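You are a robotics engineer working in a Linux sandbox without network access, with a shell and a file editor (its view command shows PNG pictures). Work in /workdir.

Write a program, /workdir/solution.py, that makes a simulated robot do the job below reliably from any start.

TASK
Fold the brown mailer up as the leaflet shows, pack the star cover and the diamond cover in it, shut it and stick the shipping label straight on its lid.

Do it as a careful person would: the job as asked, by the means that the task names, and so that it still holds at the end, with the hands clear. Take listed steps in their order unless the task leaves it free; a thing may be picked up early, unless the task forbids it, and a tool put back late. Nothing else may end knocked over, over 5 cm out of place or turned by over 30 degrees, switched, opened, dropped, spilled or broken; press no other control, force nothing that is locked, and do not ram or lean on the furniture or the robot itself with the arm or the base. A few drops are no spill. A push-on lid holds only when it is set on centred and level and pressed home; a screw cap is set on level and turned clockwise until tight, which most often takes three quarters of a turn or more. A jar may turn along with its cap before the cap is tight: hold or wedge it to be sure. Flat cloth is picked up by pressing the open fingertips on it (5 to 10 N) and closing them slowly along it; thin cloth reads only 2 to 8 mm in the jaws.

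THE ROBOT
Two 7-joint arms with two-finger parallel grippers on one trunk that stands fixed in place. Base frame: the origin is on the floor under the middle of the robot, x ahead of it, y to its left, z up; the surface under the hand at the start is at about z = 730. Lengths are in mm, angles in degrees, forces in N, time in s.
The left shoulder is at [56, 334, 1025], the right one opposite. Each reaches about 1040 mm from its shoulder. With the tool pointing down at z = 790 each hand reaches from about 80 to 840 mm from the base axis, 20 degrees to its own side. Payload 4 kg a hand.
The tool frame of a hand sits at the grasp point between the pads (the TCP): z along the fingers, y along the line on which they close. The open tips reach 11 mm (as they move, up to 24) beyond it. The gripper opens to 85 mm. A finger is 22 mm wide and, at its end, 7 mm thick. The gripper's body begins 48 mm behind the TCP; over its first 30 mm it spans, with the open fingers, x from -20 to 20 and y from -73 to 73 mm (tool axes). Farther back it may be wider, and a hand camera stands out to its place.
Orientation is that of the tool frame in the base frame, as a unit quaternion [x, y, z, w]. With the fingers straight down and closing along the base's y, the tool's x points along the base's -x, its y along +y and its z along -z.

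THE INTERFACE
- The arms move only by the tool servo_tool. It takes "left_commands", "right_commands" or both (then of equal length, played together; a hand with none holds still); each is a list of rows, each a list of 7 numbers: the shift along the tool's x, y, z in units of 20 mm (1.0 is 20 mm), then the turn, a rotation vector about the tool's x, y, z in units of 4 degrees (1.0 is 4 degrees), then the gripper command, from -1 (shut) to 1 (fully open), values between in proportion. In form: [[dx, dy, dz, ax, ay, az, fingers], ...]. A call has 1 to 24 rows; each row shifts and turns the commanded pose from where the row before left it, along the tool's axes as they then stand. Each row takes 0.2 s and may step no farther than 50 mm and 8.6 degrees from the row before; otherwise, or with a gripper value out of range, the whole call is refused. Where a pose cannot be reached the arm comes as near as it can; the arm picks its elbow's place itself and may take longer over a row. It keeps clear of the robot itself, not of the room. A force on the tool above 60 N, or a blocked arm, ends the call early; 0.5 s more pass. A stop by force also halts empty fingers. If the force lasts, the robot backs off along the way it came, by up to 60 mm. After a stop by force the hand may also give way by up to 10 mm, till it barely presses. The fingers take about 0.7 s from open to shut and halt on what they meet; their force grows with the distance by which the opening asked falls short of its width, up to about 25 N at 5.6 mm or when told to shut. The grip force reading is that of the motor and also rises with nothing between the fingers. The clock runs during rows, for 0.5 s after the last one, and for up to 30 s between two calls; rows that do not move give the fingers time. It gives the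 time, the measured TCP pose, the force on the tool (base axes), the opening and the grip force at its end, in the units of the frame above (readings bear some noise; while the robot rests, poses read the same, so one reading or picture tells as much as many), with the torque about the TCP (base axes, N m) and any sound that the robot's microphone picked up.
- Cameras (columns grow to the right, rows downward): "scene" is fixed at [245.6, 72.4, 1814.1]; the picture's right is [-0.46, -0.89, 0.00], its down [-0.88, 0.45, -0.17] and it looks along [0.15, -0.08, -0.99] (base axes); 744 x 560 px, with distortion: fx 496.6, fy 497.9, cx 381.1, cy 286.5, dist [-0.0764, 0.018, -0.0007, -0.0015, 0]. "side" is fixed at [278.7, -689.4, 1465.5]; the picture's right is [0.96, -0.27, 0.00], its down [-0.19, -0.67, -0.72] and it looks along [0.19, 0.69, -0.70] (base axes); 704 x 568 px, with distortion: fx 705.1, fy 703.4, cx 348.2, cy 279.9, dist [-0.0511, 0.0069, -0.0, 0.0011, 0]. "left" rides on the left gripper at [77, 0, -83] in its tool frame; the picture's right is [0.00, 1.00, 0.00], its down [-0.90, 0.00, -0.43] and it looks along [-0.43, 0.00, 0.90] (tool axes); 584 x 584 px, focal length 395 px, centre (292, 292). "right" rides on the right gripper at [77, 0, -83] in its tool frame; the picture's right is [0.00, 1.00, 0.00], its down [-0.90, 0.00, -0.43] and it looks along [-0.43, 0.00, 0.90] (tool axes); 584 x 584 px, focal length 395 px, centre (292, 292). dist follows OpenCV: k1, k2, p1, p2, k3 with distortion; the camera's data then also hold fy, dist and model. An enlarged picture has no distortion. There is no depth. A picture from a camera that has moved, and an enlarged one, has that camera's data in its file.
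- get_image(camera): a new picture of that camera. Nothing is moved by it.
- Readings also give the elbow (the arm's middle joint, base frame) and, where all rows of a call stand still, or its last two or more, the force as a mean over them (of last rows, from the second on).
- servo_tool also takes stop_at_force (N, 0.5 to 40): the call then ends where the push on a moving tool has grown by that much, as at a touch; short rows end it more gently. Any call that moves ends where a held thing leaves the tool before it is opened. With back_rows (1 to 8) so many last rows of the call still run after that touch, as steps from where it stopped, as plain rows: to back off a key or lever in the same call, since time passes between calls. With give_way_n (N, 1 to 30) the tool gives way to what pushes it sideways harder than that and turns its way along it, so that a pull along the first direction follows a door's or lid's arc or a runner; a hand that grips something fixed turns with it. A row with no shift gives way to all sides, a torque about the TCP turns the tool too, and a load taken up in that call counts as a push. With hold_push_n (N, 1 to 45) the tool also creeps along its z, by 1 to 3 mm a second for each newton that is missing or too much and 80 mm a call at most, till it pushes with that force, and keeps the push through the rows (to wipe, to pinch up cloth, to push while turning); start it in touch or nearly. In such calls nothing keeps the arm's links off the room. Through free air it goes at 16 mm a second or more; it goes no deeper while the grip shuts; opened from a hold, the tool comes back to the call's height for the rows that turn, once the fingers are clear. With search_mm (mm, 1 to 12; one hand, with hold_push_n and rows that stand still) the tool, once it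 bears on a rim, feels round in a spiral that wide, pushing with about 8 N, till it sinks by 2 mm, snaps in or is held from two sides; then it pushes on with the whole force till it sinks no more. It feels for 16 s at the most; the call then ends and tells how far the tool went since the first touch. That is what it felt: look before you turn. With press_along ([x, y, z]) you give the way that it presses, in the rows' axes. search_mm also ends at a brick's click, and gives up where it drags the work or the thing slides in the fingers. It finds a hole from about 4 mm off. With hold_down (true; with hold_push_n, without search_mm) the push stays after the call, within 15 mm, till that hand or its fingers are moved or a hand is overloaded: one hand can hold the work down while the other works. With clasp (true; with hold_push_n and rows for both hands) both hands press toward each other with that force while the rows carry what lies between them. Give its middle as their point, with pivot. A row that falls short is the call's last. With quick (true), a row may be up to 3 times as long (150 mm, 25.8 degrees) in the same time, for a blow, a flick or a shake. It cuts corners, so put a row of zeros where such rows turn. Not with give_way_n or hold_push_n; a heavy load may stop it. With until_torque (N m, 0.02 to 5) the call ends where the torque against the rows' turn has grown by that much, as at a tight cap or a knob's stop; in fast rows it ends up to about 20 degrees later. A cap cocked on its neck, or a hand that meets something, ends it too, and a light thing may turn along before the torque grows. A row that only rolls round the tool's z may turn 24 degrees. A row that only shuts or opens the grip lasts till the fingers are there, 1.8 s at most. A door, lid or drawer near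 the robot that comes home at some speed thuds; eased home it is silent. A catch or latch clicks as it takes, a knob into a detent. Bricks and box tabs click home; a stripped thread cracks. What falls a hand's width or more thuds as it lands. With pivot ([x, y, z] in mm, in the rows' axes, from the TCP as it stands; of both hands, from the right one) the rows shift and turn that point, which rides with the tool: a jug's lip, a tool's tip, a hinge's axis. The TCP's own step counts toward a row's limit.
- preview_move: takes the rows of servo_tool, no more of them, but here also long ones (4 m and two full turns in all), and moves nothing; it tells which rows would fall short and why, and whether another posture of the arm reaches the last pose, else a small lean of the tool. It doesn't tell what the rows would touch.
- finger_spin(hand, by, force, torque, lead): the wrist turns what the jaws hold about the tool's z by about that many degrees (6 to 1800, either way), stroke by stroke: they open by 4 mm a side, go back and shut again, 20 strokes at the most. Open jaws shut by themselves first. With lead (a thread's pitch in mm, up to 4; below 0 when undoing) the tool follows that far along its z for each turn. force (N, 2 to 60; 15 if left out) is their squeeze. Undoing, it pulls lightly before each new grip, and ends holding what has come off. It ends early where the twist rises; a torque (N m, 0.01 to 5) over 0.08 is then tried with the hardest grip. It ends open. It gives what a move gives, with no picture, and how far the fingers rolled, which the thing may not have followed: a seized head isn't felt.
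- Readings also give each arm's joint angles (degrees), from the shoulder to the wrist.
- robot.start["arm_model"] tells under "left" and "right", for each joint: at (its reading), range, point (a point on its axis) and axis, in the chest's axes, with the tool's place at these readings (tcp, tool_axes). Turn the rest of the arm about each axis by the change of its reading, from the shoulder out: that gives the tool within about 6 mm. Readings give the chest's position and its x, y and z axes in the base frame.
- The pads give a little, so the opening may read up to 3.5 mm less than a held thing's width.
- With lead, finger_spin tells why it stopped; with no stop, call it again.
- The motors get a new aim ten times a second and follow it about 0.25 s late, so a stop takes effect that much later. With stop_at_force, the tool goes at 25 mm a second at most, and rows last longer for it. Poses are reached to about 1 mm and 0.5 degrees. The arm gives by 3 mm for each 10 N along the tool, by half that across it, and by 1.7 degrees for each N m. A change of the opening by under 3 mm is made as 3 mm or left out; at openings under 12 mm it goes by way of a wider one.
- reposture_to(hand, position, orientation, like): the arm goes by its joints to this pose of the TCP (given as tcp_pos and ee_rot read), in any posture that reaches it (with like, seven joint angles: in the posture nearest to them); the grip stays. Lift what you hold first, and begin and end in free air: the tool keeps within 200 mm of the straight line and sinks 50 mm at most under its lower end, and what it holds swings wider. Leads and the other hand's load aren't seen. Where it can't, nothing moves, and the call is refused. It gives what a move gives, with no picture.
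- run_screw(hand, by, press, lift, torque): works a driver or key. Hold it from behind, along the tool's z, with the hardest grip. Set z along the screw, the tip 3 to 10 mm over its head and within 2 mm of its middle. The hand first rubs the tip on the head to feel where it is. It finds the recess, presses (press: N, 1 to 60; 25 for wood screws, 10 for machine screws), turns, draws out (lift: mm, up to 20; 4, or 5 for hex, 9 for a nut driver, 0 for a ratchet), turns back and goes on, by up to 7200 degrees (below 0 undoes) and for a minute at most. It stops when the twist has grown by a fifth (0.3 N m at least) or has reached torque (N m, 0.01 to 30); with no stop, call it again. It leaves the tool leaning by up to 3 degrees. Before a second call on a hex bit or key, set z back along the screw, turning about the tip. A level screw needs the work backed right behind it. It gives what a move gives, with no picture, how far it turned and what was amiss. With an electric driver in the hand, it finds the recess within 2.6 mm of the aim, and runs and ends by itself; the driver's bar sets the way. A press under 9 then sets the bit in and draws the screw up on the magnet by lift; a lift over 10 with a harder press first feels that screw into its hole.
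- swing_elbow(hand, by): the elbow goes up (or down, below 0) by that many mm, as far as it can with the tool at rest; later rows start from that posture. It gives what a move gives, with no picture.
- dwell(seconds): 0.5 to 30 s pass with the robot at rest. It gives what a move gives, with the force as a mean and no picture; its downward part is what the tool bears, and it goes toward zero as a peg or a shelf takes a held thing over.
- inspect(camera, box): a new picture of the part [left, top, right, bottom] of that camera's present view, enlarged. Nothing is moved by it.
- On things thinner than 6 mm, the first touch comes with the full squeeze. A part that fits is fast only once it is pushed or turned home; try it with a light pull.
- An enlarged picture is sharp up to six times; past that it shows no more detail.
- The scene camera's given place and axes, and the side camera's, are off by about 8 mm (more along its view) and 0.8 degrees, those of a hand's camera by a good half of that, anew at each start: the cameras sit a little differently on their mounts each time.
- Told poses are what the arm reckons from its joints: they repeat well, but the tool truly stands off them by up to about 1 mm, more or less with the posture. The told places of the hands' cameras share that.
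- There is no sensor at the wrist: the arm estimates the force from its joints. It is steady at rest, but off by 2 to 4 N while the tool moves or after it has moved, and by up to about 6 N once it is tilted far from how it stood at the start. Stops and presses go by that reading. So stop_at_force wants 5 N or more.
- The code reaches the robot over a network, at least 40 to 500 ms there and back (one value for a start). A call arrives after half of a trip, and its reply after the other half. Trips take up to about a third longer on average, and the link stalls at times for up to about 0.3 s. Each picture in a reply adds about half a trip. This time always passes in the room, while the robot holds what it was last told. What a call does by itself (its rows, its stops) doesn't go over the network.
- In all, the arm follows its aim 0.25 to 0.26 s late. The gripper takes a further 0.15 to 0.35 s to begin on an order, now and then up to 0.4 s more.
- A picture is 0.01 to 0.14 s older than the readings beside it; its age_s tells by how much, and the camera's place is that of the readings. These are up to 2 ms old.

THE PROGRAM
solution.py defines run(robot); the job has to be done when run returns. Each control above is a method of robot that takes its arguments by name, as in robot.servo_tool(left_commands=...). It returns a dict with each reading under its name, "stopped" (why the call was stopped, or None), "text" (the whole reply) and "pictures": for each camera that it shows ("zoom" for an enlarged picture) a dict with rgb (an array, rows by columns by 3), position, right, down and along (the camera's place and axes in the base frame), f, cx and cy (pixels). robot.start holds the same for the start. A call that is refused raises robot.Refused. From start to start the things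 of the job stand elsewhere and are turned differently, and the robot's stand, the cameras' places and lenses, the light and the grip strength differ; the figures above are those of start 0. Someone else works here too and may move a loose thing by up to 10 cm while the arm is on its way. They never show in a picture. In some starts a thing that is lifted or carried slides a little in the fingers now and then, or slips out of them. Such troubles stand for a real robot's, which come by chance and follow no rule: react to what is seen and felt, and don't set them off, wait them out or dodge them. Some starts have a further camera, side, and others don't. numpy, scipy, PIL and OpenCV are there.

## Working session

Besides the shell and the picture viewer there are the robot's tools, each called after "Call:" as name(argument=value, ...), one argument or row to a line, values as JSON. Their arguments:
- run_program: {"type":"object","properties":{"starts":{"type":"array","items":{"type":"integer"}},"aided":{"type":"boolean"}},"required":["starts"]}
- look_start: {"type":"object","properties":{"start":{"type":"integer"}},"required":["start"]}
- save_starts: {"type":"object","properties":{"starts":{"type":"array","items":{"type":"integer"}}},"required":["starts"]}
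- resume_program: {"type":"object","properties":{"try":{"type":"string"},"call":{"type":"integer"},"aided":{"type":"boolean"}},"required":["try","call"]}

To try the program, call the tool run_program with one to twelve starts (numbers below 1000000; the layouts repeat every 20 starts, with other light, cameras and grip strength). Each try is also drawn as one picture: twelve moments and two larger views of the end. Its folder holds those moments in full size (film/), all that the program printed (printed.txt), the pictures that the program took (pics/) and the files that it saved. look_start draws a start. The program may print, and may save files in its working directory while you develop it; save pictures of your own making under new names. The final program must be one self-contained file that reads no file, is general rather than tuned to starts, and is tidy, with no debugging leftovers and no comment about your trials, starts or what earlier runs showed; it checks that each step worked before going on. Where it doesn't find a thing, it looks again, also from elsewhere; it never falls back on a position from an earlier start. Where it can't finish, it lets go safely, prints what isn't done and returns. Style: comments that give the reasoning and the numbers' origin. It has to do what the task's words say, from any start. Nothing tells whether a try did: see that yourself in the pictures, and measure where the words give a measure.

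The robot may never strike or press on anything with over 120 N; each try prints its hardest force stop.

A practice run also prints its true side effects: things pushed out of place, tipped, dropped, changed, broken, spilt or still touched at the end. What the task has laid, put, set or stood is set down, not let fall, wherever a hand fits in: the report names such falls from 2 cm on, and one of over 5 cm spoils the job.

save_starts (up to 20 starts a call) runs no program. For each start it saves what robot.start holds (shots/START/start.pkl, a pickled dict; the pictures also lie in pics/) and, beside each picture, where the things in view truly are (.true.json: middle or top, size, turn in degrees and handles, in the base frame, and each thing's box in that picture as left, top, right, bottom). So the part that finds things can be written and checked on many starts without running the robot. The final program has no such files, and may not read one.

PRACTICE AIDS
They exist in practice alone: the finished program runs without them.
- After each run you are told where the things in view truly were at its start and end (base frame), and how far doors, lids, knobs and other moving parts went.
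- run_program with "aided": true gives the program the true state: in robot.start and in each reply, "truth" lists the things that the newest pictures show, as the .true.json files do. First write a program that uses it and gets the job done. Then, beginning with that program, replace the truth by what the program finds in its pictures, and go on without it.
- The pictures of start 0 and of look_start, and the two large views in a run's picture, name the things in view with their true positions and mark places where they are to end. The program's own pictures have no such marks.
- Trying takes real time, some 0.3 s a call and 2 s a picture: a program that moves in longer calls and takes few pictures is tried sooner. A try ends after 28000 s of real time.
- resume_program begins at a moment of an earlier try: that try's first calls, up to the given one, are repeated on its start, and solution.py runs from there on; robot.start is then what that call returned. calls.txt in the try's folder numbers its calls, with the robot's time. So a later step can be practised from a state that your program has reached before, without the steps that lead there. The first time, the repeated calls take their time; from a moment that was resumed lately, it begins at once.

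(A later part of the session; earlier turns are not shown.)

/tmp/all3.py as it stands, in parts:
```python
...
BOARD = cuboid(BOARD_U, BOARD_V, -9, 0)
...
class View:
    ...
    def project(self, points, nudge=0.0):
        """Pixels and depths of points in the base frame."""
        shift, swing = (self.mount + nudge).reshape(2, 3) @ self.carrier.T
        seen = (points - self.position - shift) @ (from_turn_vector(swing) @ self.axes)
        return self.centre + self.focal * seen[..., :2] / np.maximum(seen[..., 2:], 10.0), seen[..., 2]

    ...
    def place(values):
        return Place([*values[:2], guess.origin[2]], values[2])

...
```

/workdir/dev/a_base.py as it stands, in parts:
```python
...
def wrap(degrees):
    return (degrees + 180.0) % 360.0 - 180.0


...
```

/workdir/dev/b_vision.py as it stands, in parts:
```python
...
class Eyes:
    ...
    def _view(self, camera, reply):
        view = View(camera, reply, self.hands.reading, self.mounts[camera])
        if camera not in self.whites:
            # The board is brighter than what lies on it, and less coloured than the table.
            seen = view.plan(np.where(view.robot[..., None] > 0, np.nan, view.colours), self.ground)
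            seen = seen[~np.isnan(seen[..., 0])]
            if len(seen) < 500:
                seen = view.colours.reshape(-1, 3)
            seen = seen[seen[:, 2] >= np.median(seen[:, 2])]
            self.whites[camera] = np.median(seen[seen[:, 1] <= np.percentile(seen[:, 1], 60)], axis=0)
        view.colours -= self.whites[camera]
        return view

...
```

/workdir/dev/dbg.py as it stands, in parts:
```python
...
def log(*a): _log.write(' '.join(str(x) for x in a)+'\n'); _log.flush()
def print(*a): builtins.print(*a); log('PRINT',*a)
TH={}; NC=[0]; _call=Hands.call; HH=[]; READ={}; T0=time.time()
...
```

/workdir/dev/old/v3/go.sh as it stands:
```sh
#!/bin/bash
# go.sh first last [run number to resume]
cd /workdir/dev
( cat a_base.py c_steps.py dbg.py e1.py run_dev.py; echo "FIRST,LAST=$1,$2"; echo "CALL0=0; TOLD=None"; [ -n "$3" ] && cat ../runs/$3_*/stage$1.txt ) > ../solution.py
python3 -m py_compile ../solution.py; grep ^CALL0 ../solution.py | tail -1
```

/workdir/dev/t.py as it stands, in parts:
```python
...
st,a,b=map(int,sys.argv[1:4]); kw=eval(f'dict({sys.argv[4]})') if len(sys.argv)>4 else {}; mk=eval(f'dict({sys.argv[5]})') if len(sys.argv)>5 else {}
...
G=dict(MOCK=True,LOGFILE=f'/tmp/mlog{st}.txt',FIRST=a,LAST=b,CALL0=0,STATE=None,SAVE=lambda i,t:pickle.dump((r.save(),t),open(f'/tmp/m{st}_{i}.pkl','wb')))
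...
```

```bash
    return ' '.join(out)
def I(a): return ','.join(str(int(round(x))) for x in a)
def show(tag,hs=HANDS):
    s=HH[0]
    log(f"[{NC[0]} {s.reading['time_s']:.0f}s]",tag,*[f"{h[0]}:d{I(s.measured(h)[0]-s.told[h].tcp)} F{I(s.force(h))} w{s.width(h):.1f}" for h in hs],astr(),s.robot.report() if MOCK else '')
    if MOCK: s.robot.snap(f'{NC[0]} {tag}')
_fm=fit_mailer; LASTFIT=[None]
def fit_mailer(*a,**k): LASTFIT[0]=_fm(*a,**k); return LASTFIT[0]
_tr=Bench.track; TRACKS=[]
def state(b): return dict(board=(b.board.origin.tolist(),float(b.board.yaw)),box=(b.box.origin.tolist(),float(b.box.yaw)),folds={k:float(v) for k,v in b.folds.items()},packed=b.covers_packed,mounts={k:v.tolist() for k,v in b.eyes.mounts.items()},whites={k:v.tolist() for k,v in b.eyes.whites.items()})
def _track(b,*a,**k):
    z=state(b); n0=NC[0]; ok=_tr(b,*a,**k); s=LASTFIT[0]; m=TH.get('brown mailer')
    TRACKS.append(dict(z,calls=(n0+1,NC[0]),who=caller(),args=a,truth={n:t for n,t in TH.items() if t['nc']>n0}))
    T={short(n):t['now'] for n,t in TH.items() if 'now' in t and t['nc']>n0}
    err=f"err {(s.place.origin-m['centre'])[:2]} {wrap(s.place.yaw-m['yaw']):.1f}" if m and m['nc']>n0 else f'at {s.place.origin[:2]} {s.place.yaw:.1f}'
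    log(f'   SEE {NC[0]} ag {s.agreement:.2f}',err,*[f'{short(n)}={v:.0f}'+(f'/{T[short(n)]:.0f}' if short(n) in T else '') for n,v in s.folds.items() if (a and n in a[0]) or abs(v-T.get(short(n),v))>5])
    return ok
Bench.track=_track
_co=carry_out
def carry_out(b,step,again):
    log('===',step.name,'again'*again); _co(b,step,again); i=ALL.index(step)+1
    log(f'--- step {i} ends at call {NC[0]}, real {time.time()-T0:.0f}s')
    text=f'CALL0={NC[0]}\nSTATE='+repr(state(b))+'\n'
    if MOCK: SAVE(i,text)
    else: open(f'stage{i}.txt','w').write(text)
ALL=list(STEPS); _run=run; _bi=Bench.__init__
def _b(b,robot):
    _bi(b,robot); NC[0]=CALL0
    if STATE:
        b.board,b.box,b.folds,b.covers_packed=Place(*STATE['board']),Place(*STATE['box']),STATE['folds'],STATE['packed']
        for k,v in STATE['mounts'].items(): b.eyes.mounts[k][:]=v
        b.eyes.whites={k:np.float32(v) for k,v in STATE['whites'].items()}; b.eyes.ground=plan_grid(b.board.origin,BOARD_V,BOARD_U); b.eyes.look('scene')
Bench.__init__=_b
def run(robot):
    STEPS[:]=ALL[FIRST:LAST]
    try: _run(robot)
    except Exception: print(traceback.format_exc()[-900:])
    finally:
        if not MOCK: pickle.dump((READ,TRACKS),open('looks.pkl','wb'))
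EOF
cat > go.sh <<'EOF'
#!/bin/bash
# go.sh first last [run number to resume] ; go.sh final
cd /workdir/dev; P="a_base.py b_model.py b_vision.py b_bench.py c_steps.py d_job.py"
if [ "$1" = final ]; then cat $P > ../solution.py; else
( cat $P dbg.py $EXTRA; echo "FIRST,LAST=$1,$2"; echo "CALL0=0; STATE=None"; [ -n "$3" ] && cat ../runs/$3_*/stage$1.txt; [ -n "$TRIES" ] && echo "ATTEMPTS=$TRIES" ) > ../solution.py; fi
python3 -m py_compile ../solution.py; grep ^CALL0 ../solution.py | tail -1
EOF
cat > t.py <<'EOF'
import sys,pickle,os
sys.path.insert(0,'/workdir/dev'); from mock import *
# usage: t.py start first last [sheet kwargs] [mock kwargs] ; log in /tmp/mlog{start}.txt
st,a,b=map(int,sys.argv[1:4]); kw=eval(f'dict({sys.argv[4]})') if len(sys.argv)>4 else {}; mk=eval(f'dict({sys.argv[5]})') if len(sys.argv)>5 else {}
r=Mock(st,**mk)
G=dict(MOCK=True,LOGFILE=f'/tmp/mlog{st}.txt',FIRST=a,LAST=b,CALL0=0,STATE=None,SAVE=lambda i,t:pickle.dump((r.save(),t),open(f'/tmp/m{st}_{i}.pkl','wb')))
src=''.join(open('/workdir/dev/'+f).read() for f in'a_base.py b_model.py b_vision.py b_bench.py c_steps.py d_job.py dbg.py'.split()); open(f'/tmp/all{st}.py','w').write(src)
exec(compile(src,f'/tmp/all{st}.py','exec'),G); G['ATTEMPTS']=int(os.environ.get('TRIES',2))
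if a>0: z,t=pickle.load(open(f'/tmp/m{st}_{a}.pkl','rb')); r.load(z); exec(t,G)
G['run'](r)
if kw:
    sel=kw.pop('sel',None); r.sheet([f for f in r.frames if int(f[2].split()[0]) in sel] if sel else None,**kw)
EOF
python3 - <<'EOF'
s=open('mock.py').read()
a=s.index("    def get_image(s,camera)"); b=s.index("    def report(s)")
s=s[:a]+'''    def shoot(s,pos,V,f,cx,cy,W,H):
        im=np.empty((H,W,3),np.uint8); im[:]=(70,42,30); Z=np.zeros((H,W),np.float32); xs=((np.arange(W)+.5-cx)/f).astype(np.float32); ys=((np.arange(H)+.5-cy)/f).astype(np.float32)
        for g in range(s.m.ngeom):
            if s.m.geom_type[g]!=7 or s.gn[g]=='mast': continue
            if g not in s.hull:
                i=s.m.geom_dataid[g]; v=s.m.mesh_vert[s.m.mesh_vertadr[i]:][:s.m.mesh_vertnum[i]].astype(float); Hh=ConvexHull(v); s.hull[g]=(v,Hh.simplices,Hh.equations[:,:3])
            v,F,N=s.hull[g]; R=s.d.geom_xmat[g].reshape(3,3); P=((v@R.T+s.d.geom_xpos[g])*1000-pos)@V.T; Nw=N@R.T; N=Nw@V.T
            if P[:,2].max()<8: continue
            for fc,n,nw in zip(F,N,Nw):
                t=P[fc]; d=n@t[0]
                if d>-1e-3 or t[:,2].max()<8: continue
                if t[:,2].min()<8:
                    q=[]
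                    for p0,p1 in zip(t,np.roll(t,-1,0)):
                        if p0[2]>=8: q.append(p0)
                        if (p0[2]>=8)!=(p1[2]>=8): q.append(p0+(p1-p0)*(8-p0[2])/(p1[2]-p0[2]))
                    t=np.array(q)
                px=t[:,:2]/t[:,2:]*f+[cx-.5,cy-.5]; x0,y0=np.clip(np.floor(px.min(0)),0,[W,H]).astype(int); x1,y1=np.clip(np.ceil(px.max(0))+1,0,[W,H]).astype(int)
                if x1<=x0 or y1<=y0: continue
                mk=np.zeros((y1-y0,x1-x0),np.uint8); cv2.fillConvexPoly(mk,((px-[x0,y0])*16).round().astype(np.int32),1,8,4); sl=np.s_[y0:y1,x0:x1]
                z=np.clip((n[0]*xs[None,x0:x1]+n[1]*ys[y0:y1,None]+n[2])/d,1/t[:,2].max(),1/t[:,2].min()); ok=(mk>0)&(z>Z[sl])
                Z[sl][ok]=z[ok]; im[sl][ok]=s.m.geom_rgba[g,:3]*255*(.68+.17*(nw@[-.3,.3,.9]))
        return dict(rgb=im,position=pos.tolist(),right=V[0].tolist(),down=V[1].tolist(),along=V[2].tolist(),f=f,cx=cx,cy=cy)
    def camera(s,camera):
        if camera=='scene':
            c=s.start['pictures']['scene']; return np.array(c['position']),Rot.from_matrix(np.array([c['right'],c['down'],c['along']])).as_matrix(),c['f'],c['cx'],c['cy'],*c['rgb'].shape[1::-1]
        p,R=s.pose(camera); return p+R@[77,0,-83],np.array([[0,1,0],[-.9026,0,-.4305],[-.4305,0,.9026]])@R.T,395,292,292,584,584
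    def get_image(s,camera): return dict(text='',truth=s.truth(),pictures={camera:s.shoot(*s.camera(camera))})
    def inspect(s,camera,box):
        p,V,f,cx,cy,W,H=s.camera(camera); l,t,r,b=box; k=min(W/(r-l),H/(b-t))
        return dict(text='',truth=s.truth(),pictures={'zoom':s.shoot(p,V,f*k,(cx-l)*k,(cy-t)*k,int((r-l)*k),int((b-t)*k))})
'''+s[b:]
s=s.replace("h+'_joint angles':","h+'_elbow':s.arm[h].fk(s.arm[h].q)[2][3].tolist(),h+'_joint angles':")
s=s.replace("'.3 .4 .7',.6,0,1,15,.06)+'</body>'","'.3 .4 .7',.6,0,1,15,.06)+G(n+' band',box(-27.3,27.3,-18,18,-9.4,9.9),'.8 .62 .4',1,0,0,0,1e-4)+'</body>'")
open('mock.py','w').write(s)
EOF
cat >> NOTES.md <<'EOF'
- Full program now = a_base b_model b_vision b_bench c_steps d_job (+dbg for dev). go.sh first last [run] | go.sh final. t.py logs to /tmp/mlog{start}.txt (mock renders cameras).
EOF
time python3 t.py 3 0 12; grep -c . /tmp/mlog3.txt; grep -E "SEE|===|PRINT|WARN" /tmp/mlog3.txt | cut -c1-170
```

```text
Trying to find the blank: the pictures do not agree on where the blank and the board lie
Trying to find the blank: the pictures do not agree on where the blank and the board lie
Not done: find the blank, fold the front and back walls, fold the left ears, fold the right ears, fold the right side, fold the left side, fold the left wing, fold the right wing, fold the tuck flap, pack the first cover, pack the second cover, shut the lid
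15
=== find the blank 
PRINT Trying to find the blank: the pictures do not agree on where the blank and the board lie
=== find the blank again
PRINT Trying to find the blank: the pictures do not agree on where the blank and the board lie
PRINT Not done: find the blank, fold the front and back walls, fold the left ears, fold the right ears, fold the right side, fold the left side, fold the left wing, fold 
real	0m10.409s
user	0m10.386s
sys	0m0.160s
```

```bash
cd /workdir/dev; cat >> dbg.py <<'EOF'
_fo=fit_outline; LASTO=[None]
def fit_outline(*a,**k): LASTO[0]=_fo(*a,**k); return LASTO[0]
_ff=fit_flat
def fit_flat(solid,*a,**k):
    r=_ff(solid,*a,**k); f=LASTO[0]; n='white work board' if solid is BOARD else 'shipping label'; t=TH[n]
    if solid is BOARD: s=LASTFIT[0]; log(f"   SEE {NC[0]} calib ag {s.agreement:.2f} err {(s.place.origin-TH['brown mailer']['centre'])[:2]}")
    log(f"   SEE {NC[0]} {n[-5:]} ag {f.agreement:.2f} doubt {f.doubt} err {f.values-[*t['centre'][:2],t['yaw']]}"); return r
_lc=loose_covers
def loose_covers(b):
    r=_lc(b); out=[]
    for c in r:
        t=min((TH[n] for n in('star cover','diamond cover')),key=lambda t:np.linalg.norm(c.origin-t['centre'])); out.append(f"{t['name'][:4]} {(c.origin-t['centre'])[:2]} {wrap(2*(c.yaw-t['yaw']))/2:.1f}")
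    log(f'   SEE {NC[0]} covers',*out); return r
EOF
TRIES=1 python3 t.py 3 0 1 >/dev/null; cat /tmp/mlog3.txt | cut -c1-200; TRIES=1 ./go.sh 0 1
```

```text
=== find the blank 
[4 9s] survey:14 l:d0,0,0 F0,0,0 w0.0 r:d0,0,0 F0,0,0 w0.0 M=(447,-30,740)-90 S=(477,260,748)-90 D=(477,350,748)-90 L=(471,-365,814)-90 B=(532,-30,734)-90 
[8 15s] survey:14 l:d0,0,0 F0,0,0 w0.0 r:d0,0,0 F0,0,0 w0.0  
[11 19s] survey:14 l:d0,0,0 F0,0,0 w0.0 r:d0,0,0 F0,0,0 w0.0  
[14 20s] survey:17 l:d0,0,0 F0,0,0 w0.0 r:d0,0,0 F0,0,0 w0.0  
   SEE 17 calib ag 0.00 err [0.6 0.7]
   SEE 17 board ag 0.88 doubt [0.1 0.2 0. ] err [-0.6  3.3 -0. ]
PRINT Trying to find the blank: the pictures do not agree on where the blank and the board lie
[18 22s] let_go:7 l:d0,0,0 F0,0,0 w14.0 r:d0,0,0 F0,0,0 w14.0  
PRINT Not done: find the blank
CALL0=0; STATE=None
```

Call:
run_program(
  starts=[0,2,4,12],
  aided=true,
)

```text
start 0: the program ran to its end; ended at 28 s after 21 calls; force stops 0; side effects: none; picture: runs/042_start0/film.png
truly, at the start (base frame, mm): brown mailer middle [464.0, -7.0, 740.0], turned -44.0 degrees; star cover middle [434.0, 310.0, 748.0], turned -90.0 degrees; brown mailer inside top [467.0, -5.0, 742.0], turned -44.0 degrees; diamond cover middle [435.0, 400.0, 748.0], turned -90.0 degrees; shipping label middle [424.0, -315.0, 814.0], turned -90.0 degrees; brown mailer right front ear middle [493.0, -158.0, 740.0], turned to -0.0 degrees (shut 90.0, open 0.0); label feeder middle [461.0, -315.0, 776.0], turned -90.0 degrees; brown mailer right wall top middle [586.0, -126.0, 740.0], turned to 0.0 degrees (shut 90.0, open 0.0); brown mailer right outer wall middle [561.0, -102.0, 740.0], turned to -0.0 degrees (shut 90.0, open 0.0); brown mailer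 right inner wall middle [610.0, -150.0, 740.0], turned to 0.0 degrees (shut 90.0, open 0.0); brown mailer front wall middle [402.0, -71.0, 740.0], turned to 0.0 degrees (shut 90.0, open 0.0); brown mailer right back ear middle [615.0, -32.0, 740.0], turned to 0.0 degrees (shut 90.0, open 0.0); white work board middle [487.0, 19.0, 734.0], turned -90.0 degrees; brown mailer left lid wing middle [504.0, 200.0, 740.0], turned to 0.0 degrees (shut 90.0, open 0.0); brown mailer back wall middle [526.0, 56.0, 740.0], turned to -0.0 degrees (shut 90.0, open 0.0); brown mailer left back ear middle [435.0, 143.0, 740.0], turned to 0.0 degrees (shut 90.0, open 0.0)
truly, at the end (base frame, mm): brown mailer middle [464.0, -7.0, 740.0], turned -44.0 degrees; star cover middle [434.0, 310.0, 748.0], turned -90.0 degrees; brown mailer inside top [467.0, -5.0, 742.0], turned -44.0 degrees; diamond cover middle [435.0, 400.0, 748.0], turned -90.0 degrees; shipping label middle [424.0, -315.0, 814.0], turned -90.0 degrees; label feeder middle [461.0, -315.0, 776.0], turned -90.0 degrees; brown mailer left lid wing middle [504.0, 200.0, 740.0], turned to 0.0 degrees (shut 90.0, open 0.0); brown mailer right front ear middle [493.0, -158.0, 740.0], turned to -0.0 degrees (shut 90.0, open 0.0); brown mailer left back ear middle [435.0, 143.0, 740.0], turned to 0.0 degrees (shut 90.0, open 0.0); brown mailer lid middle [587.0, 119.0, 740.0], turned to -0.0 degrees (shut 90.0, open 0.0); brown mailer right wall top middle [586.0, -126.0, 740.0], turned to 0.0 degrees (shut 90.0, open 0.0); brown mailer left wall top middle [342.0, 111.0, 740.0], turned to 0.0 degrees (shut 90.0, open 0.0); brown mailer right inner wall middle [610.0, -150.0, 740.0], turned to 0.0 degrees (shut 90.0, open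 0.0); brown mailer right outer wall middle [561.0, -102.0, 740.0], turned to -0.0 degrees (shut 90.0, open 0.0); brown mailer left inner wall middle [317.0, 135.0, 740.0], turned to 0.0 degrees (shut 90.0, open 0.0); brown mailer left outer wall middle [367.0, 87.0, 740.0], turned to -0.0 degrees (shut 90.0, open 0.0)
truly, parts that move: brown mailer right front ear turns from 90 (shut) to 0 (open) degrees: -0 at the start, -0 to -0 on the way, -0 at the end; brown mailer right wall top turns from 90 (shut) to 0 (open) degrees: 0 at the start, 0 to 0 on the way, 0 at the end; brown mailer right outer wall turns from 90 (shut) to 0 (open) degrees: -0 at the start, -0 to -0 on the way, -0 at the end; brown mailer right inner wall turns from 90 (shut) to 0 (open) degrees: 0 at the start, 0 to 0 on the way, 0 at the end; brown mailer front wall turns from 90 (shut) to 0 (open) degrees: 0 at the start, 0 to 0 on the way, 0 at the end; brown mailer right back ear turns from 90 (shut) to 0 (open) degrees: 0 at the start, 0 to 0 on the way, 0 at the end; brown mailer left lid wing turns from 90 (shut) to 0 (open) degrees: 0 at the start, 0 to 0 on the way, 0 at the end; brown mailer back wall turns from 90 (shut) to 0 (open) degrees: -0 at the start, -0 to -0 on the way, -0 at the end
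The mailer is folded, packed, shut and labelled.

start 2: the program ran to its end; ended at 32 s after 17 calls; force stops 0; side effects: none; picture: runs/042_start2/film.png
truly, at the start (base frame, mm): brown mailer middle [349.0, 9.0, 740.0], turned -90.0 degrees; star cover middle [379.0, 299.0, 748.0], turned -90.0 degrees; brown mailer inside top [353.0, 9.0, 742.0], turned -90.0 degrees; diamond cover middle [379.0, 389.0, 748.0], turned -90.0 degrees; shipping label middle [373.0, -326.0, 814.0], turned -90.0 degrees; brown mailer left inner wall middle [349.0, 213.0, 740.0], turned to 0.0 degrees (shut 90.0, open 0.0); brown mailer left back ear middle [437.0, 135.0, 740.0], turned to 0.0 degrees (shut 90.0, open 0.0); brown mailer left wall top middle [349.0, 179.0, 740.0], turned to 0.0 degrees (shut 90.0, open 0.0); brown mailer left lid wing middle [526.0, 125.0, 740.0], turned to 0.0 degrees (shut 90.0, open 0.0); brown mailer left outer wall middle [349.0, 144.0, 740.0], turned to -0.0 degrees (shut 90.0, open 0.0); brown mailer right back ear middle [437.0, -116.0, 740.0], turned to 0.0 degrees (shut 90.0, open 0.0); brown mailer right lid wing middle [526.0, -106.0, 740.0], turned to 0.0 degrees (shut 90.0, open 0.0); brown mailer right outer wall middle [349.0, -126.0, 740.0], turned to -0.0 degrees (shut 90.0, open 0.0); brown mailer right wall top middle [349.0, -161.0, 740.0], turned to 0.0 degrees (shut 90.0, open 0.0); brown mailer back wall middle [438.0, 9.0, 740.0], turned to -0.0 degrees (shut 90.0, open 0.0); brown mailer right inner wall middle [349.0, -195.0, 740.0], turned to 0.0 degrees (shut 90.0, open 0.0)
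truly, at the end (base frame, mm): brown mailer middle [349.0, 9.0, 740.0], turned -90.0 degrees; star cover middle [379.0, 299.0, 748.0], turned -90.0 degrees; brown mailer inside top [353.0, 9.0, 742.0], turned -90.0 degrees; diamond cover middle [379.0, 389.0, 748.0], turned -90.0 degrees; shipping label middle [373.0, -326.0, 814.0], turned -90.0 degrees; label feeder middle [410.0, -326.0, 776.0], turned -90.0 degrees; brown mailer right inner wall middle [349.0, -195.0, 740.0], turned to 0.0 degrees (shut 90.0, open 0.0); brown mailer left inner wall middle [349.0, 213.0, 740.0], turned to 0.0 degrees (shut 90.0, open 0.0); brown mailer right wall top middle [349.0, -161.0, 740.0], turned to 0.0 degrees (shut 90.0, open 0.0); brown mailer left wall top middle [349.0, 179.0, 740.0], turned to 0.0 degrees (shut 90.0, open 0.0); brown mailer right outer wall middle [349.0, -126.0, 740.0], turned to -0.0 degrees (shut 90.0, open 0.0); brown mailer left outer wall middle [349.0, 144.0, 740.0], turned to -0.0 degrees (shut 90.0, open 0.0); brown mailer right back ear middle [437.0, -116.0, 740.0], turned to 0.0 degrees (shut 90.0, open 0.0); brown mailer right front ear middle [261.0, -116.0, 740.0], turned to -0.0 degrees (shut 90.0, open 0.0); brown mailer left back ear middle [437.0, 135.0, 740.0], turned to 0.0 degrees (shut 90.0, open 0.0); brown mailer left front ear middle [261.0, 135.0, 740.0], turned to -0.0 degrees (shut 90.0, open 0.0)
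truly, parts that move: brown mailer left inner wall turns from 90 (shut) to 0 (open) degrees: 0 at the start, 0 to 0 on the way, 0 at the end; brown mailer left back ear turns from 90 (shut) to 0 (open) degrees: 0 at the start, 0 to 0 on the way, 0 at the end; brown mailer left wall top turns from 90 (shut) to 0 (open) degrees: 0 at the start, 0 to 0 on the way, 0 at the end; brown mailer left lid wing turns from 90 (shut) to 0 (open) degrees: 0 at the start, 0 to 0 on the way, 0 at the end; brown mailer left outer wall turns from 90 (shut) to 0 (open) degrees: -0 at the start, -0 to -0 on the way, -0 at the end; brown mailer right back ear turns from 90 (shut) to 0 (open) degrees: 0 at the start, 0 to 0 on the way, 0 at the end; brown mailer right lid wing turns from 90 (shut) to 0 (open) degrees: 0 at the start, 0 to 0 on the way, 0 at the end; brown mailer right outer wall turns from 90 (shut) to 0 (open) degrees: -0 at the start, -0 to -0 on the way, -0 at the end
):
  File "solution.py", line 1436, in run
    try: _run(robot)
         ~~~~^^^^^^^
  File "solution.py", line 1350, in run
    carry_out(bench, step, again=attempt > 0)
    ~~~~~~~~~^^^^^^^^^^^^^^^^^^^^^^^^^^^^^^^^
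  File "solution.py", line 1421, in carry_out
    log('===',step.name,'again'*again); _co(b,step,again); i=ALL.index(step)+1
                                        ~~~^^^^^^^^^^^^^^
  File "solution.py", line 1335, in carry_out
    step.work(bench)
    ~~~~~~~~~^^^^^^^
  File "solution.py", line 685, in survey
    board = fit_flat(BOARD, self.board, [(view, view.board()) for view in views])
  File "solution.py", line 1444, in fit_flat
    r=_ff(solid,*a,**k); f=LASTO[0]; n='white work board' if solid is BOARD else 'shipping label'; t=TH[n]
                                                                                                     ~~^^^
KeyError: 'white work board'

start 4: the program ran to its end; ended at 41 s after 21 calls; force stops 0; side effects: none; picture: runs/042_start4/film.png
truly, at the start (base frame, mm): brown mailer middle [499.0, -167.0, 740.0], turned -91.0 degrees; star cover middle [533.0, 123.0, 748.0], turned -91.0 degrees; brown mailer inside top [503.0, -167.0, 742.0], turned -91.0 degrees; diamond cover middle [534.0, 213.0, 748.0], turned -91.0 degrees; shipping label middle [519.0, -502.0, 814.0], turned -91.0 degrees; brown mailer right inner wall middle [497.0, -371.0, 740.0], turned to 0.0 degrees (shut 90.0, open 0.0); brown mailer right wall top middle [497.0, -336.0, 740.0], turned to 0.0 degrees (shut 90.0, open 0.0); label feeder middle [556.0, -502.0, 776.0], turned -91.0 degrees; brown mailer right outer wall middle [498.0, -301.0, 740.0], turned to -0.0 degrees (shut 90.0, open 0.0); brown mailer left inner wall middle [502.0, 38.0, 740.0], turned to 0.0 degrees (shut 90.0, open 0.0); brown mailer left wall top middle [501.0, 3.0, 740.0], turned to 0.0 degrees (shut 90.0, open 0.0); brown mailer right front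 ear middle [410.0, -291.0, 740.0], turned to -0.0 degrees (shut 90.0, open 0.0); brown mailer left outer wall middle [501.0, -32.0, 740.0], turned to -0.0 degrees (shut 90.0, open 0.0); brown mailer left front ear middle [413.0, -40.0, 740.0], turned to -0.0 degrees (shut 90.0, open 0.0); brown mailer right back ear middle [585.0, -293.0, 740.0], turned to 0.0 degrees (shut 90.0, open 0.0); brown mailer left back ear middle [589.0, -42.0, 740.0], turned to 0.0 degrees (shut 90.0, open 0.0)
truly, at the end (base frame, mm): brown mailer middle [499.0, -167.0, 740.0], turned -91.0 degrees; star cover middle [533.0, 123.0, 748.0], turned -91.0 degrees; brown mailer inside top [503.0, -167.0, 742.0], turned -91.0 degrees; diamond cover middle [534.0, 213.0, 748.0], turned -91.0 degrees; shipping label middle [519.0, -502.0, 814.0], turned -91.0 degrees; label feeder middle [556.0, -502.0, 776.0], turned -91.0 degrees; brown mailer left inner wall middle [502.0, 38.0, 740.0], turned to 0.0 degrees (shut 90.0, open 0.0); brown mailer right inner wall middle [497.0, -371.0, 740.0], turned to 0.0 degrees (shut 90.0, open 0.0); brown mailer left wall top middle [501.0, 3.0, 740.0], turned to 0.0 degrees (shut 90.0, open 0.0); brown mailer right wall top middle [497.0, -336.0, 740.0], turned to 0.0 degrees (shut 90.0, open 0.0); brown mailer left outer wall middle [501.0, -32.0, 740.0], turned to -0.0 degrees (shut 90.0, open 0.0); brown mailer right outer wall middle [498.0, -301.0, 740.0], turned to -0.0 degrees (shut 90.0, open 0.0); brown mailer left front ear middle [413.0, -40.0, 740.0], turned to -0.0 degrees (shut 90.0, open 0.0); brown mailer left back ear middle [589.0, -42.0, 740.0], turned to 0.0 degrees (shut 90.0, open 0.0); brown mailer right back ear middle [585.0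, -293.0, 740.0], turned to 0.0 degrees (shut 90.0, open 0.0); brown mailer right front ear middle [410.0, -291.0, 740.0], turned to -0.0 degrees (shut 90.0, open 0.0)
truly, parts that move: brown mailer right inner wall turns from 90 (shut) to 0 (open) degrees: 0 at the start, 0 to 0 on the way, 0 at the end; brown mailer right wall top turns from 90 (shut) to 0 (open) degrees: 0 at the start, 0 to 0 on the way, 0 at the end; brown mailer right outer wall turns from 90 (shut) to 0 (open) degrees: -0 at the start, -0 to -0 on the way, -0 at the end; brown mailer left inner wall turns from 90 (shut) to 0 (open) degrees: 0 at the start, 0 to 0 on the way, 0 at the end; brown mailer left wall top turns from 90 (shut) to 0 (open) degrees: 0 at the start, 0 to 0 on the way, 0 at the end; brown mailer right front ear turns from 90 (shut) to 0 (open) degrees: -0 at the start, -0 to -0 on the way, -0 at the end; brown mailer left outer wall turns from 90 (shut) to 0 (open) degrees: -0 at the start, -0 to -0 on the way, -0 at the end; brown mailer left front ear turns from 90 (shut) to 0 (open) degrees: -0 at the start, -0 to -0 on the way, -0 at the end
The mailer is folded, packed, shut and labelled.

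start 12: the program ran to its end; ended at 35 s after 21 calls; force stops 0; side effects: none; picture: runs/042_start12/film.png
truly, at the start (base frame, mm): brown mailer middle [395.0, 74.0, 740.0], turned -90.0 degrees; star cover middle [425.0, 364.0, 748.0], turned -90.0 degrees; brown mailer inside top [399.0, 74.0, 742.0], turned -90.0 degrees; diamond cover middle [425.0, 454.0, 748.0], turned -90.0 degrees; shipping label middle [418.0, -261.0, 814.0], turned -90.0 degrees; brown mailer right back ear middle [482.0, -51.0, 740.0], turned to 0.0 degrees (shut 90.0, open 0.0); brown mailer right outer wall middle [394.0, -61.0, 740.0], turned to -0.0 degrees (shut 90.0, open 0.0); brown mailer right wall top middle [394.0, -96.0, 740.0], turned to 0.0 degrees (shut 90.0, open 0.0); brown mailer right inner wall middle [394.0, -130.0, 740.0], turned to 0.0 degrees (shut 90.0, open 0.0); brown mailer right lid wing middle [571.0, -41.0, 740.0], turned to 0.0 degrees (shut 90.0, open 0.0); brown mailer back wall middle [484.0, 74.0, 740.0], turned to -0.0 degrees (shut 90.0, open 0.0); white work board middle [480.0, 74.0, 734.0], turned -90.0 degrees; brown mailer right front ear middle [307.0, -51.0, 740.0], turned to -0.0 degrees (shut 90.0, open 0.0); label feeder middle [455.0, -261.0, 776.0], turned -90.0 degrees; brown mailer lid middle [571.0, 74.0, 740.0], turned to -0.0 degrees (shut 90.0, open 0.0); brown mailer front wall middle [306.0, 74.0, 740.0], turned to 0.0 degrees (shut 90.0, open 0.0)
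truly, at the end (base frame, mm): brown mailer middle [395.0, 74.0, 740.0], turned -90.0 degrees; star cover middle [425.0, 364.0, 748.0], turned -90.0 degrees; brown mailer inside top [399.0, 74.0, 742.0], turned -90.0 degrees; diamond cover middle [425.0, 454.0, 748.0], turned -90.0 degrees; shipping label middle [418.0, -261.0, 814.0], turned -90.0 degrees; label feeder middle [455.0, -261.0, 776.0], turned -90.0 degrees; brown mailer left inner wall middle [395.0, 278.0, 740.0], turned to 0.0 degrees (shut 90.0, open 0.0); brown mailer right inner wall middle [394.0, -130.0, 740.0], turned to 0.0 degrees (shut 90.0, open 0.0); brown mailer left wall top middle [395.0, 244.0, 740.0], turned to 0.0 degrees (shut 90.0, open 0.0); brown mailer right wall top middle [394.0, -96.0, 740.0], turned to 0.0 degrees (shut 90.0, open 0.0); brown mailer right outer wall middle [394.0, -61.0, 740.0], turned to -0.0 degrees (shut 90.0, open 0.0); brown mailer left outer wall middle [395.0, 209.0, 740.0], turned to -0.0 degrees (shut 90.0, open 0.0); brown mailer left back ear middle [482.0, 200.0, 740.0], turned to 0.0 degrees (shut 90.0, open 0.0); brown mailer right front ear middle [307.0, -51.0, 740.0], turned to -0.0 degrees (shut 90.0, open 0.0); brown mailer right back ear middle [482.0, -51.0, 740.0], turned to 0.0 degrees (shut 90.0, open 0.0); brown mailer left front ear middle [307.0, 200.0, 740.0], turned to -0.0 degrees (shut 90.0, open 0.0)
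truly, parts that move: brown mailer right back ear turns from 90 (shut) to 0 (open) degrees: 0 at the start, 0 to 0 on the way, 0 at the end; brown mailer right outer wall turns from 90 (shut) to 0 (open) degrees: -0 at the start, -0 to -0 on the way, -0 at the end; brown mailer right wall top turns from 90 (shut) to 0 (open) degrees: 0 at the start, 0 to 0 on the way, 0 at the end; brown mailer right inner wall turns from 90 (shut) to 0 (open) degrees: 0 at the start, 0 to 0 on the way, 0 at the end; brown mailer right lid wing turns from 90 (shut) to 0 (open) degrees: 0 at the start, 0 to 0 on the way, 0 at the end; brown mailer back wall turns from 90 (shut) to 0 (open) degrees: -0 at the start, -0 to -0 on the way, -0 at the end; brown mailer right front ear turns from 90 (shut) to 0 (open) degrees: -0 at the start, -0 to -0 on the way, -0 at the end; brown mailer lid turns from 90 (shut) to 0 (open) degrees: -0 at the start, -0 to -0 on the way, -0 at the end
The mailer is folded, packed, shut and labelled.
```

```bash
cd /workdir; grep -hE "SEE|!|---" runs/042_*/log.txt | cut -c1-150; ls runs/042_start0/pics | tr '\n' ' '; ls -l --time-style=full-iso runs/042_*/log.txt runs/042_*/film.png | cut -c35-; cat runs/042_start0/pics/015_zoom.json | tr -d ' \n' | cut -c1-400
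```

```text
   SEE 17 calib ag 0.95 err [0.  1.1]
   SEE 17 board ag 0.86 doubt [0.1 0.2 0. ] err [-0.2  1.4 -0.8]
   SEE 21 ag 0.95 err [-0.   1.1] -0.6
--- step 1 ends at call 21, real 34s
   SEE 17 calib ag 0.95 err [0.2 1.1]
   SEE 17 board ag 0.95 doubt [0.1 0.1 0. ] err [-0.   0.6 -0.3]
   SEE 21 ag 0.97 err [0.3 1. ] -0.4
--- step 1 ends at call 21, real 43s
   SEE 17 calib ag 0.93 err [0.1 0.2]
   SEE 17 board ag 0.85 doubt [0.1 0.2 0. ] err [-0.5  1.8  0.5]
   SEE 21 ag 0.96 err [0.2 0.2] 0.5
--- step 1 ends at call 21, real 44s
000_left.json 000_left.png 000_right.json 000_right.png 000_scene.json 000_scene.png 000_side.json 000_side.png 003_scene.json 003_scene.png 005_left.json 005_left.png 006_right.json 006_right.png 010_left.json 010_left.png 011_right.json 011_right.png 014_left.json 014_left.png 015_right.json 015_right.png 017_zoom.json 017_zoom.png 018_left.json 018_left.png 019_right.json 019_right.png 022_zoom.json 022_zoom.png 023_left.json 023_left.png 024_right.json 024_right.png 970-01-01 00:00:00.000000000 +0000 runs/042_start0/film.png
026-12-31 20:53:28.330969818 +0000 runs/042_start0/log.txt
970-01-01 00:00:00.000000000 +0000 runs/042_start12/film.png
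026-12-31 20:53:36.712968458 +0000 runs/042_start12/log.txt
970-01-01 00:00:00.000000000 +0000 runs/042_start2/film.png
026-12-31 20:53:32.687437568 +0000 runs/042_start2/log.txt
970-01-01 00:00:00.000000000 +0000 runs/042_start4/film.png
026-12-31 20:53:39.357787650 +0000 runs/042_start4/log.txtcat: runs/042_start0/pics/015_zoom.json: No such file or directory
```

```bash
cd /workdir; cut -c1-90 runs/042_start0/calls.txt | head -30; cd dev; python3 - <<'EOF'
s=open('dbg.py').read()
s=s.replace("t=TH[n]\n","t=TH.get(n,dict(centre=[0,0],yaw=0))\n")
open('dbg.py','w').write(s)
EOF
cat > /tmp/d.py <<'EOF'
import sys; sys.argv=['t',3,0,1]; import os; os.environ['TRIES']='1'
src=open('/workdir/dev/t.py').read().replace("G['run'](r)","""
fo=G['fit_outline']
def f(*a,**k):
    z=fo(*a,**k); print(z); G['FF']=a[3]; return z
G['fit_outline']=f; G['run'](r)
""")
exec(src)
EOF
python3 /tmp/d.py
```

```text
1 1.1 s reposture_to
2 3.6 s reposture_to
3 4.1 s get_image
4 7.0 s servo_tool
5 7.5 s get_image
6 8.0 s get_image
7 13.8 s servo_tool
8 15.1 s servo_tool
9 15.4 s get_image
10 15.9 s get_image
11 20.0 s servo_tool
12 20.5 s get_image
13 21.1 s get_image
14 22.6 s servo_tool
15 22.9 s inspect
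16 23.5 s get_image
17 24.1 s get_image
18 25.8 s servo_tool
19 26.2 s inspect
20 26.8 s get_image
21 27.4 s get_image
Fit(values=array([447.6, -29.3, -90. ]), doubt=array([7.9, 8.7, 0.8]), agreement=np.float64(0.9968253968253968))
Fit(values=array([531.4, -26.7, -90. ]), doubt=array([0.1, 0.2, 0. ]), agreement=np.float64(0.8783505154639175))
Trying to find the blank: the pictures do not agree on where the blank and the board lie
Not done: find the blank
```

```bash
cd /workdir/dev; cat > viz.py <<'EOF'
import numpy as np, cv2
def overlay(G,fields,solids,size=420,cols=3,path='/tmp/a.png'):
    ims=[]
    for v,f in fields:
        c=v.colours; g=c[...,2]; im=np.clip(np.exp(np.dstack([g-c[...,1],g,g+c[...,0]]))*200,0,255).astype(np.uint8)
        im[np.isnan(f)]=im[np.isnan(f)]//2+np.uint8([60,0,40]); k=size/max(im.shape[:2]); im=cv2.resize(im,None,fx=k,fy=k,interpolation=cv2.INTER_AREA)
        b,n=G['outline_points'](v,solids)
        if len(b):
            p,d=v.project(b@np.vstack(solids)); sc=d/v.focal[0]; m=sc*G['edge_offsets'](f,p,n,int(4.5/np.median(sc))+2)
            for q,e in zip(p,m):
                if abs(q).max()<3000: cv2.circle(im,tuple(map(int,q*k)),1,(255,200,0) if np.isnan(e) else (0,220,0) if abs(e)<2.5 else (0,0,255),-1)
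        o=np.zeros((size,size,3),np.uint8); o[:im.shape[0],:im.shape[1]]=im; ims.append(o)
    if path is None: return ims
    ims+=[ims[0]*0]*(-len(ims)%cols); cv2.imwrite(path,np.vstack([np.hstack(ims[i:i+cols]) for i in range(0,len(ims),cols)]))
EOF
cat >> /tmp/d.py <<'EOF'
from viz import *
overlay(G,G['FF'][:4],G['mailer_solids'](G['Place']([447,-30,738.7],-90),dict.fromkeys(G['PANELS'],0)),250,4)
EOF
python3 /tmp/d.py >/dev/null
```

```text
(no output)
```

View /tmp/a.png

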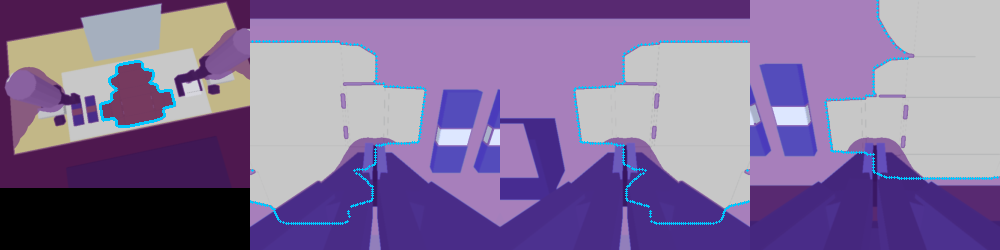

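```bash
cd /workdir/dev; python3 - <<'EOF'
s=open('b_vision.py').read()
s=s.replace("seen = seen[seen[:, 2] >= np.median(seen[:, 2])]","seen = seen[np.argsort(seen[:, 2])[len(seen) // 2:]]").replace("np.percentile(seen[:, 1], 60)","np.median(seen[:, 1])")
open('b_vision.py','w').write(s)
EOF
time python3 t.py 3 0 12 >/dev/null; grep -E "SEE|===|PRINT|WARN" /tmp/mlog3.txt | cut -c1-170
```

```text
=== find the blank 
   SEE 17 calib ag 1.00 err [-0.  0.]
   SEE 17 board ag 0.92 doubt [0.1 0.2 0. ] err [-0.2  2.6  0. ]
   SEE 21 ag 1.00 err [-0.  0.] 0.0
=== fold the front and back walls 
   SEE 26 ag 0.83 err [-0. -0.] 0.1
   SEE 30 ag 0.77 err [-0.1  0.1] 0.0
      WARN {'HANDS CLOSE': (16, 'L.cam', 'R.coupler+')}
PRINT Trying to fold the front and back walls: the front wall is not in the right hand's fingers
=== fold the front and back walls again
   SEE 43 ag 0.05 err [-105.    -3.8] 1.6 fw=95/56 bw=4/0 l=6/0
   SEE 48 ag 0.99 err [-0.1  0. ] 0.0 fw=56/56 bw=0/0 l=0/0
   SEE 52 ag 0.99 err [-0.2 -0. ] 0.0
      WARN {'right SHORT': '48mm 10deg q=[   6.  108. -121.   71. -107. -117.  175.]'}
      WARN {'right SHORT': '7mm 1deg q=[   7.  103. -119.   84.  -95. -117.  175.]'}
      WARN {'right SHORT': '59mm 12deg q=[   6.  105. -121.   72. -100. -117.  175.]'}
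      WARN {'right SHORT': '8mm 4deg q=[   7.  101. -118.   88.  -86. -117.  175.]'}
      WARN {'right SHORT': '28mm 13deg q=[  5.  64. -84. 118. -89. -85. 175.]'}
   SEE 72 ag 0.98 err [ 0.  -0.2] 0.1 fw=79/79 bw=88/88 l=-28/-29
=== fold the left ears 
   SEE 76 ag 0.98 err [ 0.2 -0. ] 0.1
   SEE 88 ag 1.00 err [ 0.1 -0.1] 0.0 lfe=88/92 lbe=89/91
=== fold the right ears 
   SEE 92 ag 0.99 err [ 0.2 -0.1] 0.0
   SEE 104 ag 1.00 err [ 0.1 -0.1] 0.1 rfe=91/92 rbe=91/92
=== fold the right side 
   SEE 108 ag 1.00 err [0.3 0.1] 0.0
      WARN {'ARMS CLOSE': 110}
   SEE 125 ag 1.00 err [ 0.  -0.6] 0.2 fw=88/88 bw=90/88 row=90/90 rwt=90/89 riw=90/89
=== fold the left side 
   SEE 129 ag 0.99 err [ 0.  -0.5] 0.2
   SEE 146 ag 1.00 err [-0.2 -0.1] 0.1 fw=88/88 bw=90/88 low=90/90 lwt=90/89 liw=90/89
=== fold the left wing 
   SEE 150 ag 1.00 err [-0.1  0. ] 0.2
      WARN {'ARMS CLOSE': 65, 'HANDS CLOSE': (0, 'L.wrist', 'R.wrist')}
      WARN {'ARMS CLOSE': 78, 'HANDS CLOSE': (0, 'L.wrist', 'R.wrist')}
   SEE 169 ag 0.99 err [ 0. -0.] -0.2 l=-2/-2 lw=88/86
=== fold the right wing 
   SEE 173 ag 0.99 err [-0.2 -0.2] -0.0 lfe=82/90
      WARN {'ARMS CLOSE': 92, 'HANDS CLOSE': (20, 'L.wrist', 'R.wrist')}
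      WARN {'ARMS CLOSE': 99, 'HANDS CLOSE': (0, 'L.wrist', 'R.wrist')}
   SEE 192 ag 0.99 err [-0. -0.] 0.0 l=-1/-2 lfe=84/90 rw=86/86
=== fold the tuck flap 
   SEE 196 ag 0.99 err [ 0.  -0.2] 0.0 lfe=82/90
   SEE 212 ag 1.00 err [-0. -0.] -0.0 f=0/49 l=-9/-11 f=52/49
=== pack the first cover 
   SEE 214 covers star [ 1.8 -0.4] 0.0 diam [1.8 0.6] 0.0
   SEE 216 covers star [ 1.8 -0.4] 0.0 diam [-4.2 -1.4] 0.0
   SEE 223 ag 1.00 err [-0.  -0.1] 0.1 f=0/49 lfe=83/90
   SEE 231 ag 1.00 err [-0. -0.] 0.0 f=0/49
=== pack the second cover 
   SEE 233 covers diam [1.8 0.6] 0.0
   SEE 235 covers diam [ 1.8 -0.4] 0.0
   SEE 242 ag 1.00 err [-0.1 -0.1] 0.1 f=0/49 lfe=83/90
   SEE 250 ag 1.00 err [-0.1 -0. ] 0.0 f=0/49
=== shut the lid 
   SEE 254 ag 1.00 err [0.  0.2] 0.0 f=0/49
   SEE 268 ag 1.00 err [0. 0.] -0.0 f=0/86 l=93/93 f=90/86
PRINT The mailer is folded, packed, shut and labelled./workdir/dev/mock.py:52: RuntimeWarning: divide by zero encountered in scalar divide
  q=np.clip(q+dq*min(1,.2/np.abs(dq).max()),s.lo,s.hi)

real	1m24.055s
user	1m24.180s
sys	0m0.076s
```

```bash
cd /workdir/dev; sed -n '/=== fold the front and back walls $/,/again/p' /tmp/mlog3.txt | cut -c1-200
```

```text
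=== fold the front and back walls 
[22 25s] slide_blank:15 l:d0,0,0 F0,0,0 w0.0 r:d0,0,0 F0,0,0 w0.0 M=(411,-27,740)-90 
      touch Lfin+/low:7 Lfin-/low:6 Lpad+/low:6 Lpad-/low:6 Rfin+/row:5 Rfin-/row:9 Rpad+/row:5 Rpad-/row:5
[23 28s] stand_back:4 l:d0,0,0 F0,0,0 w0.0 r:d0,0,0 F0,0,0 w0.0  
   SEE 26 ag 0.83 err [-0. -0.] 0.1
[27 31s] approach:4 l:d0,0,0 F0,0,0 w50.0 r:d0,0,0 F0,0,0 w64.0  
   SEE 30 ag 0.77 err [-0.1  0.1] 0.0
[31 32s] raise_front_wall:17 l:d0,0,10 F0,0,22 w50.2 r:d0,0,0 F0,0,0 w64.0  
[32 37s] raise_front_wall:18 l:d1,0,10 F2,0,22 w50.6 r:d-3,0,1 F-6,0,2 w64.6 fw=71 M=(412,-27,740)-90 
      touch Rpad-/fw:9
[33 39s] raise_front_wall:20 l:d1,0,10 F2,0,22 w50.6 r:d0,0,2 F1,0,4 w2.3 fw=74 
      WARN {'HANDS CLOSE': (16, 'L.cam', 'R.coupler+')}
[34 41s] raise_front_wall:21 l:d0,0,0 F0,0,0 w50.0 M=(411,-28,740)-90 
[35 43s] fold_walls:11 r:d-1,0,4 F-1,0,9 w2.4 fw=137 lfe=-2 rfe=-2 M=(438,-40,740)-90 
[36 46s] fold_walls:12 l:d0,0,0 F0,0,0 w0.0 r:d0,0,4 F-1,0,9 w2.4 M=(439,-40,740)-90 
[38 55s] fold_walls:15 r:d0,0,0 F0,0,0 w0.9 fw=56 M=(492,-30,808)-90t15 
PRINT Trying to fold the front and back walls: the front wall is not in the right hand's fingers
[39 59s] let_go:7 l:d0,0,0 F0,0,0 w14.0 r:d0,0,0 F0,0,0 w14.9 M=(512,-33,740)-88 
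=== fold the front and back walls again
```

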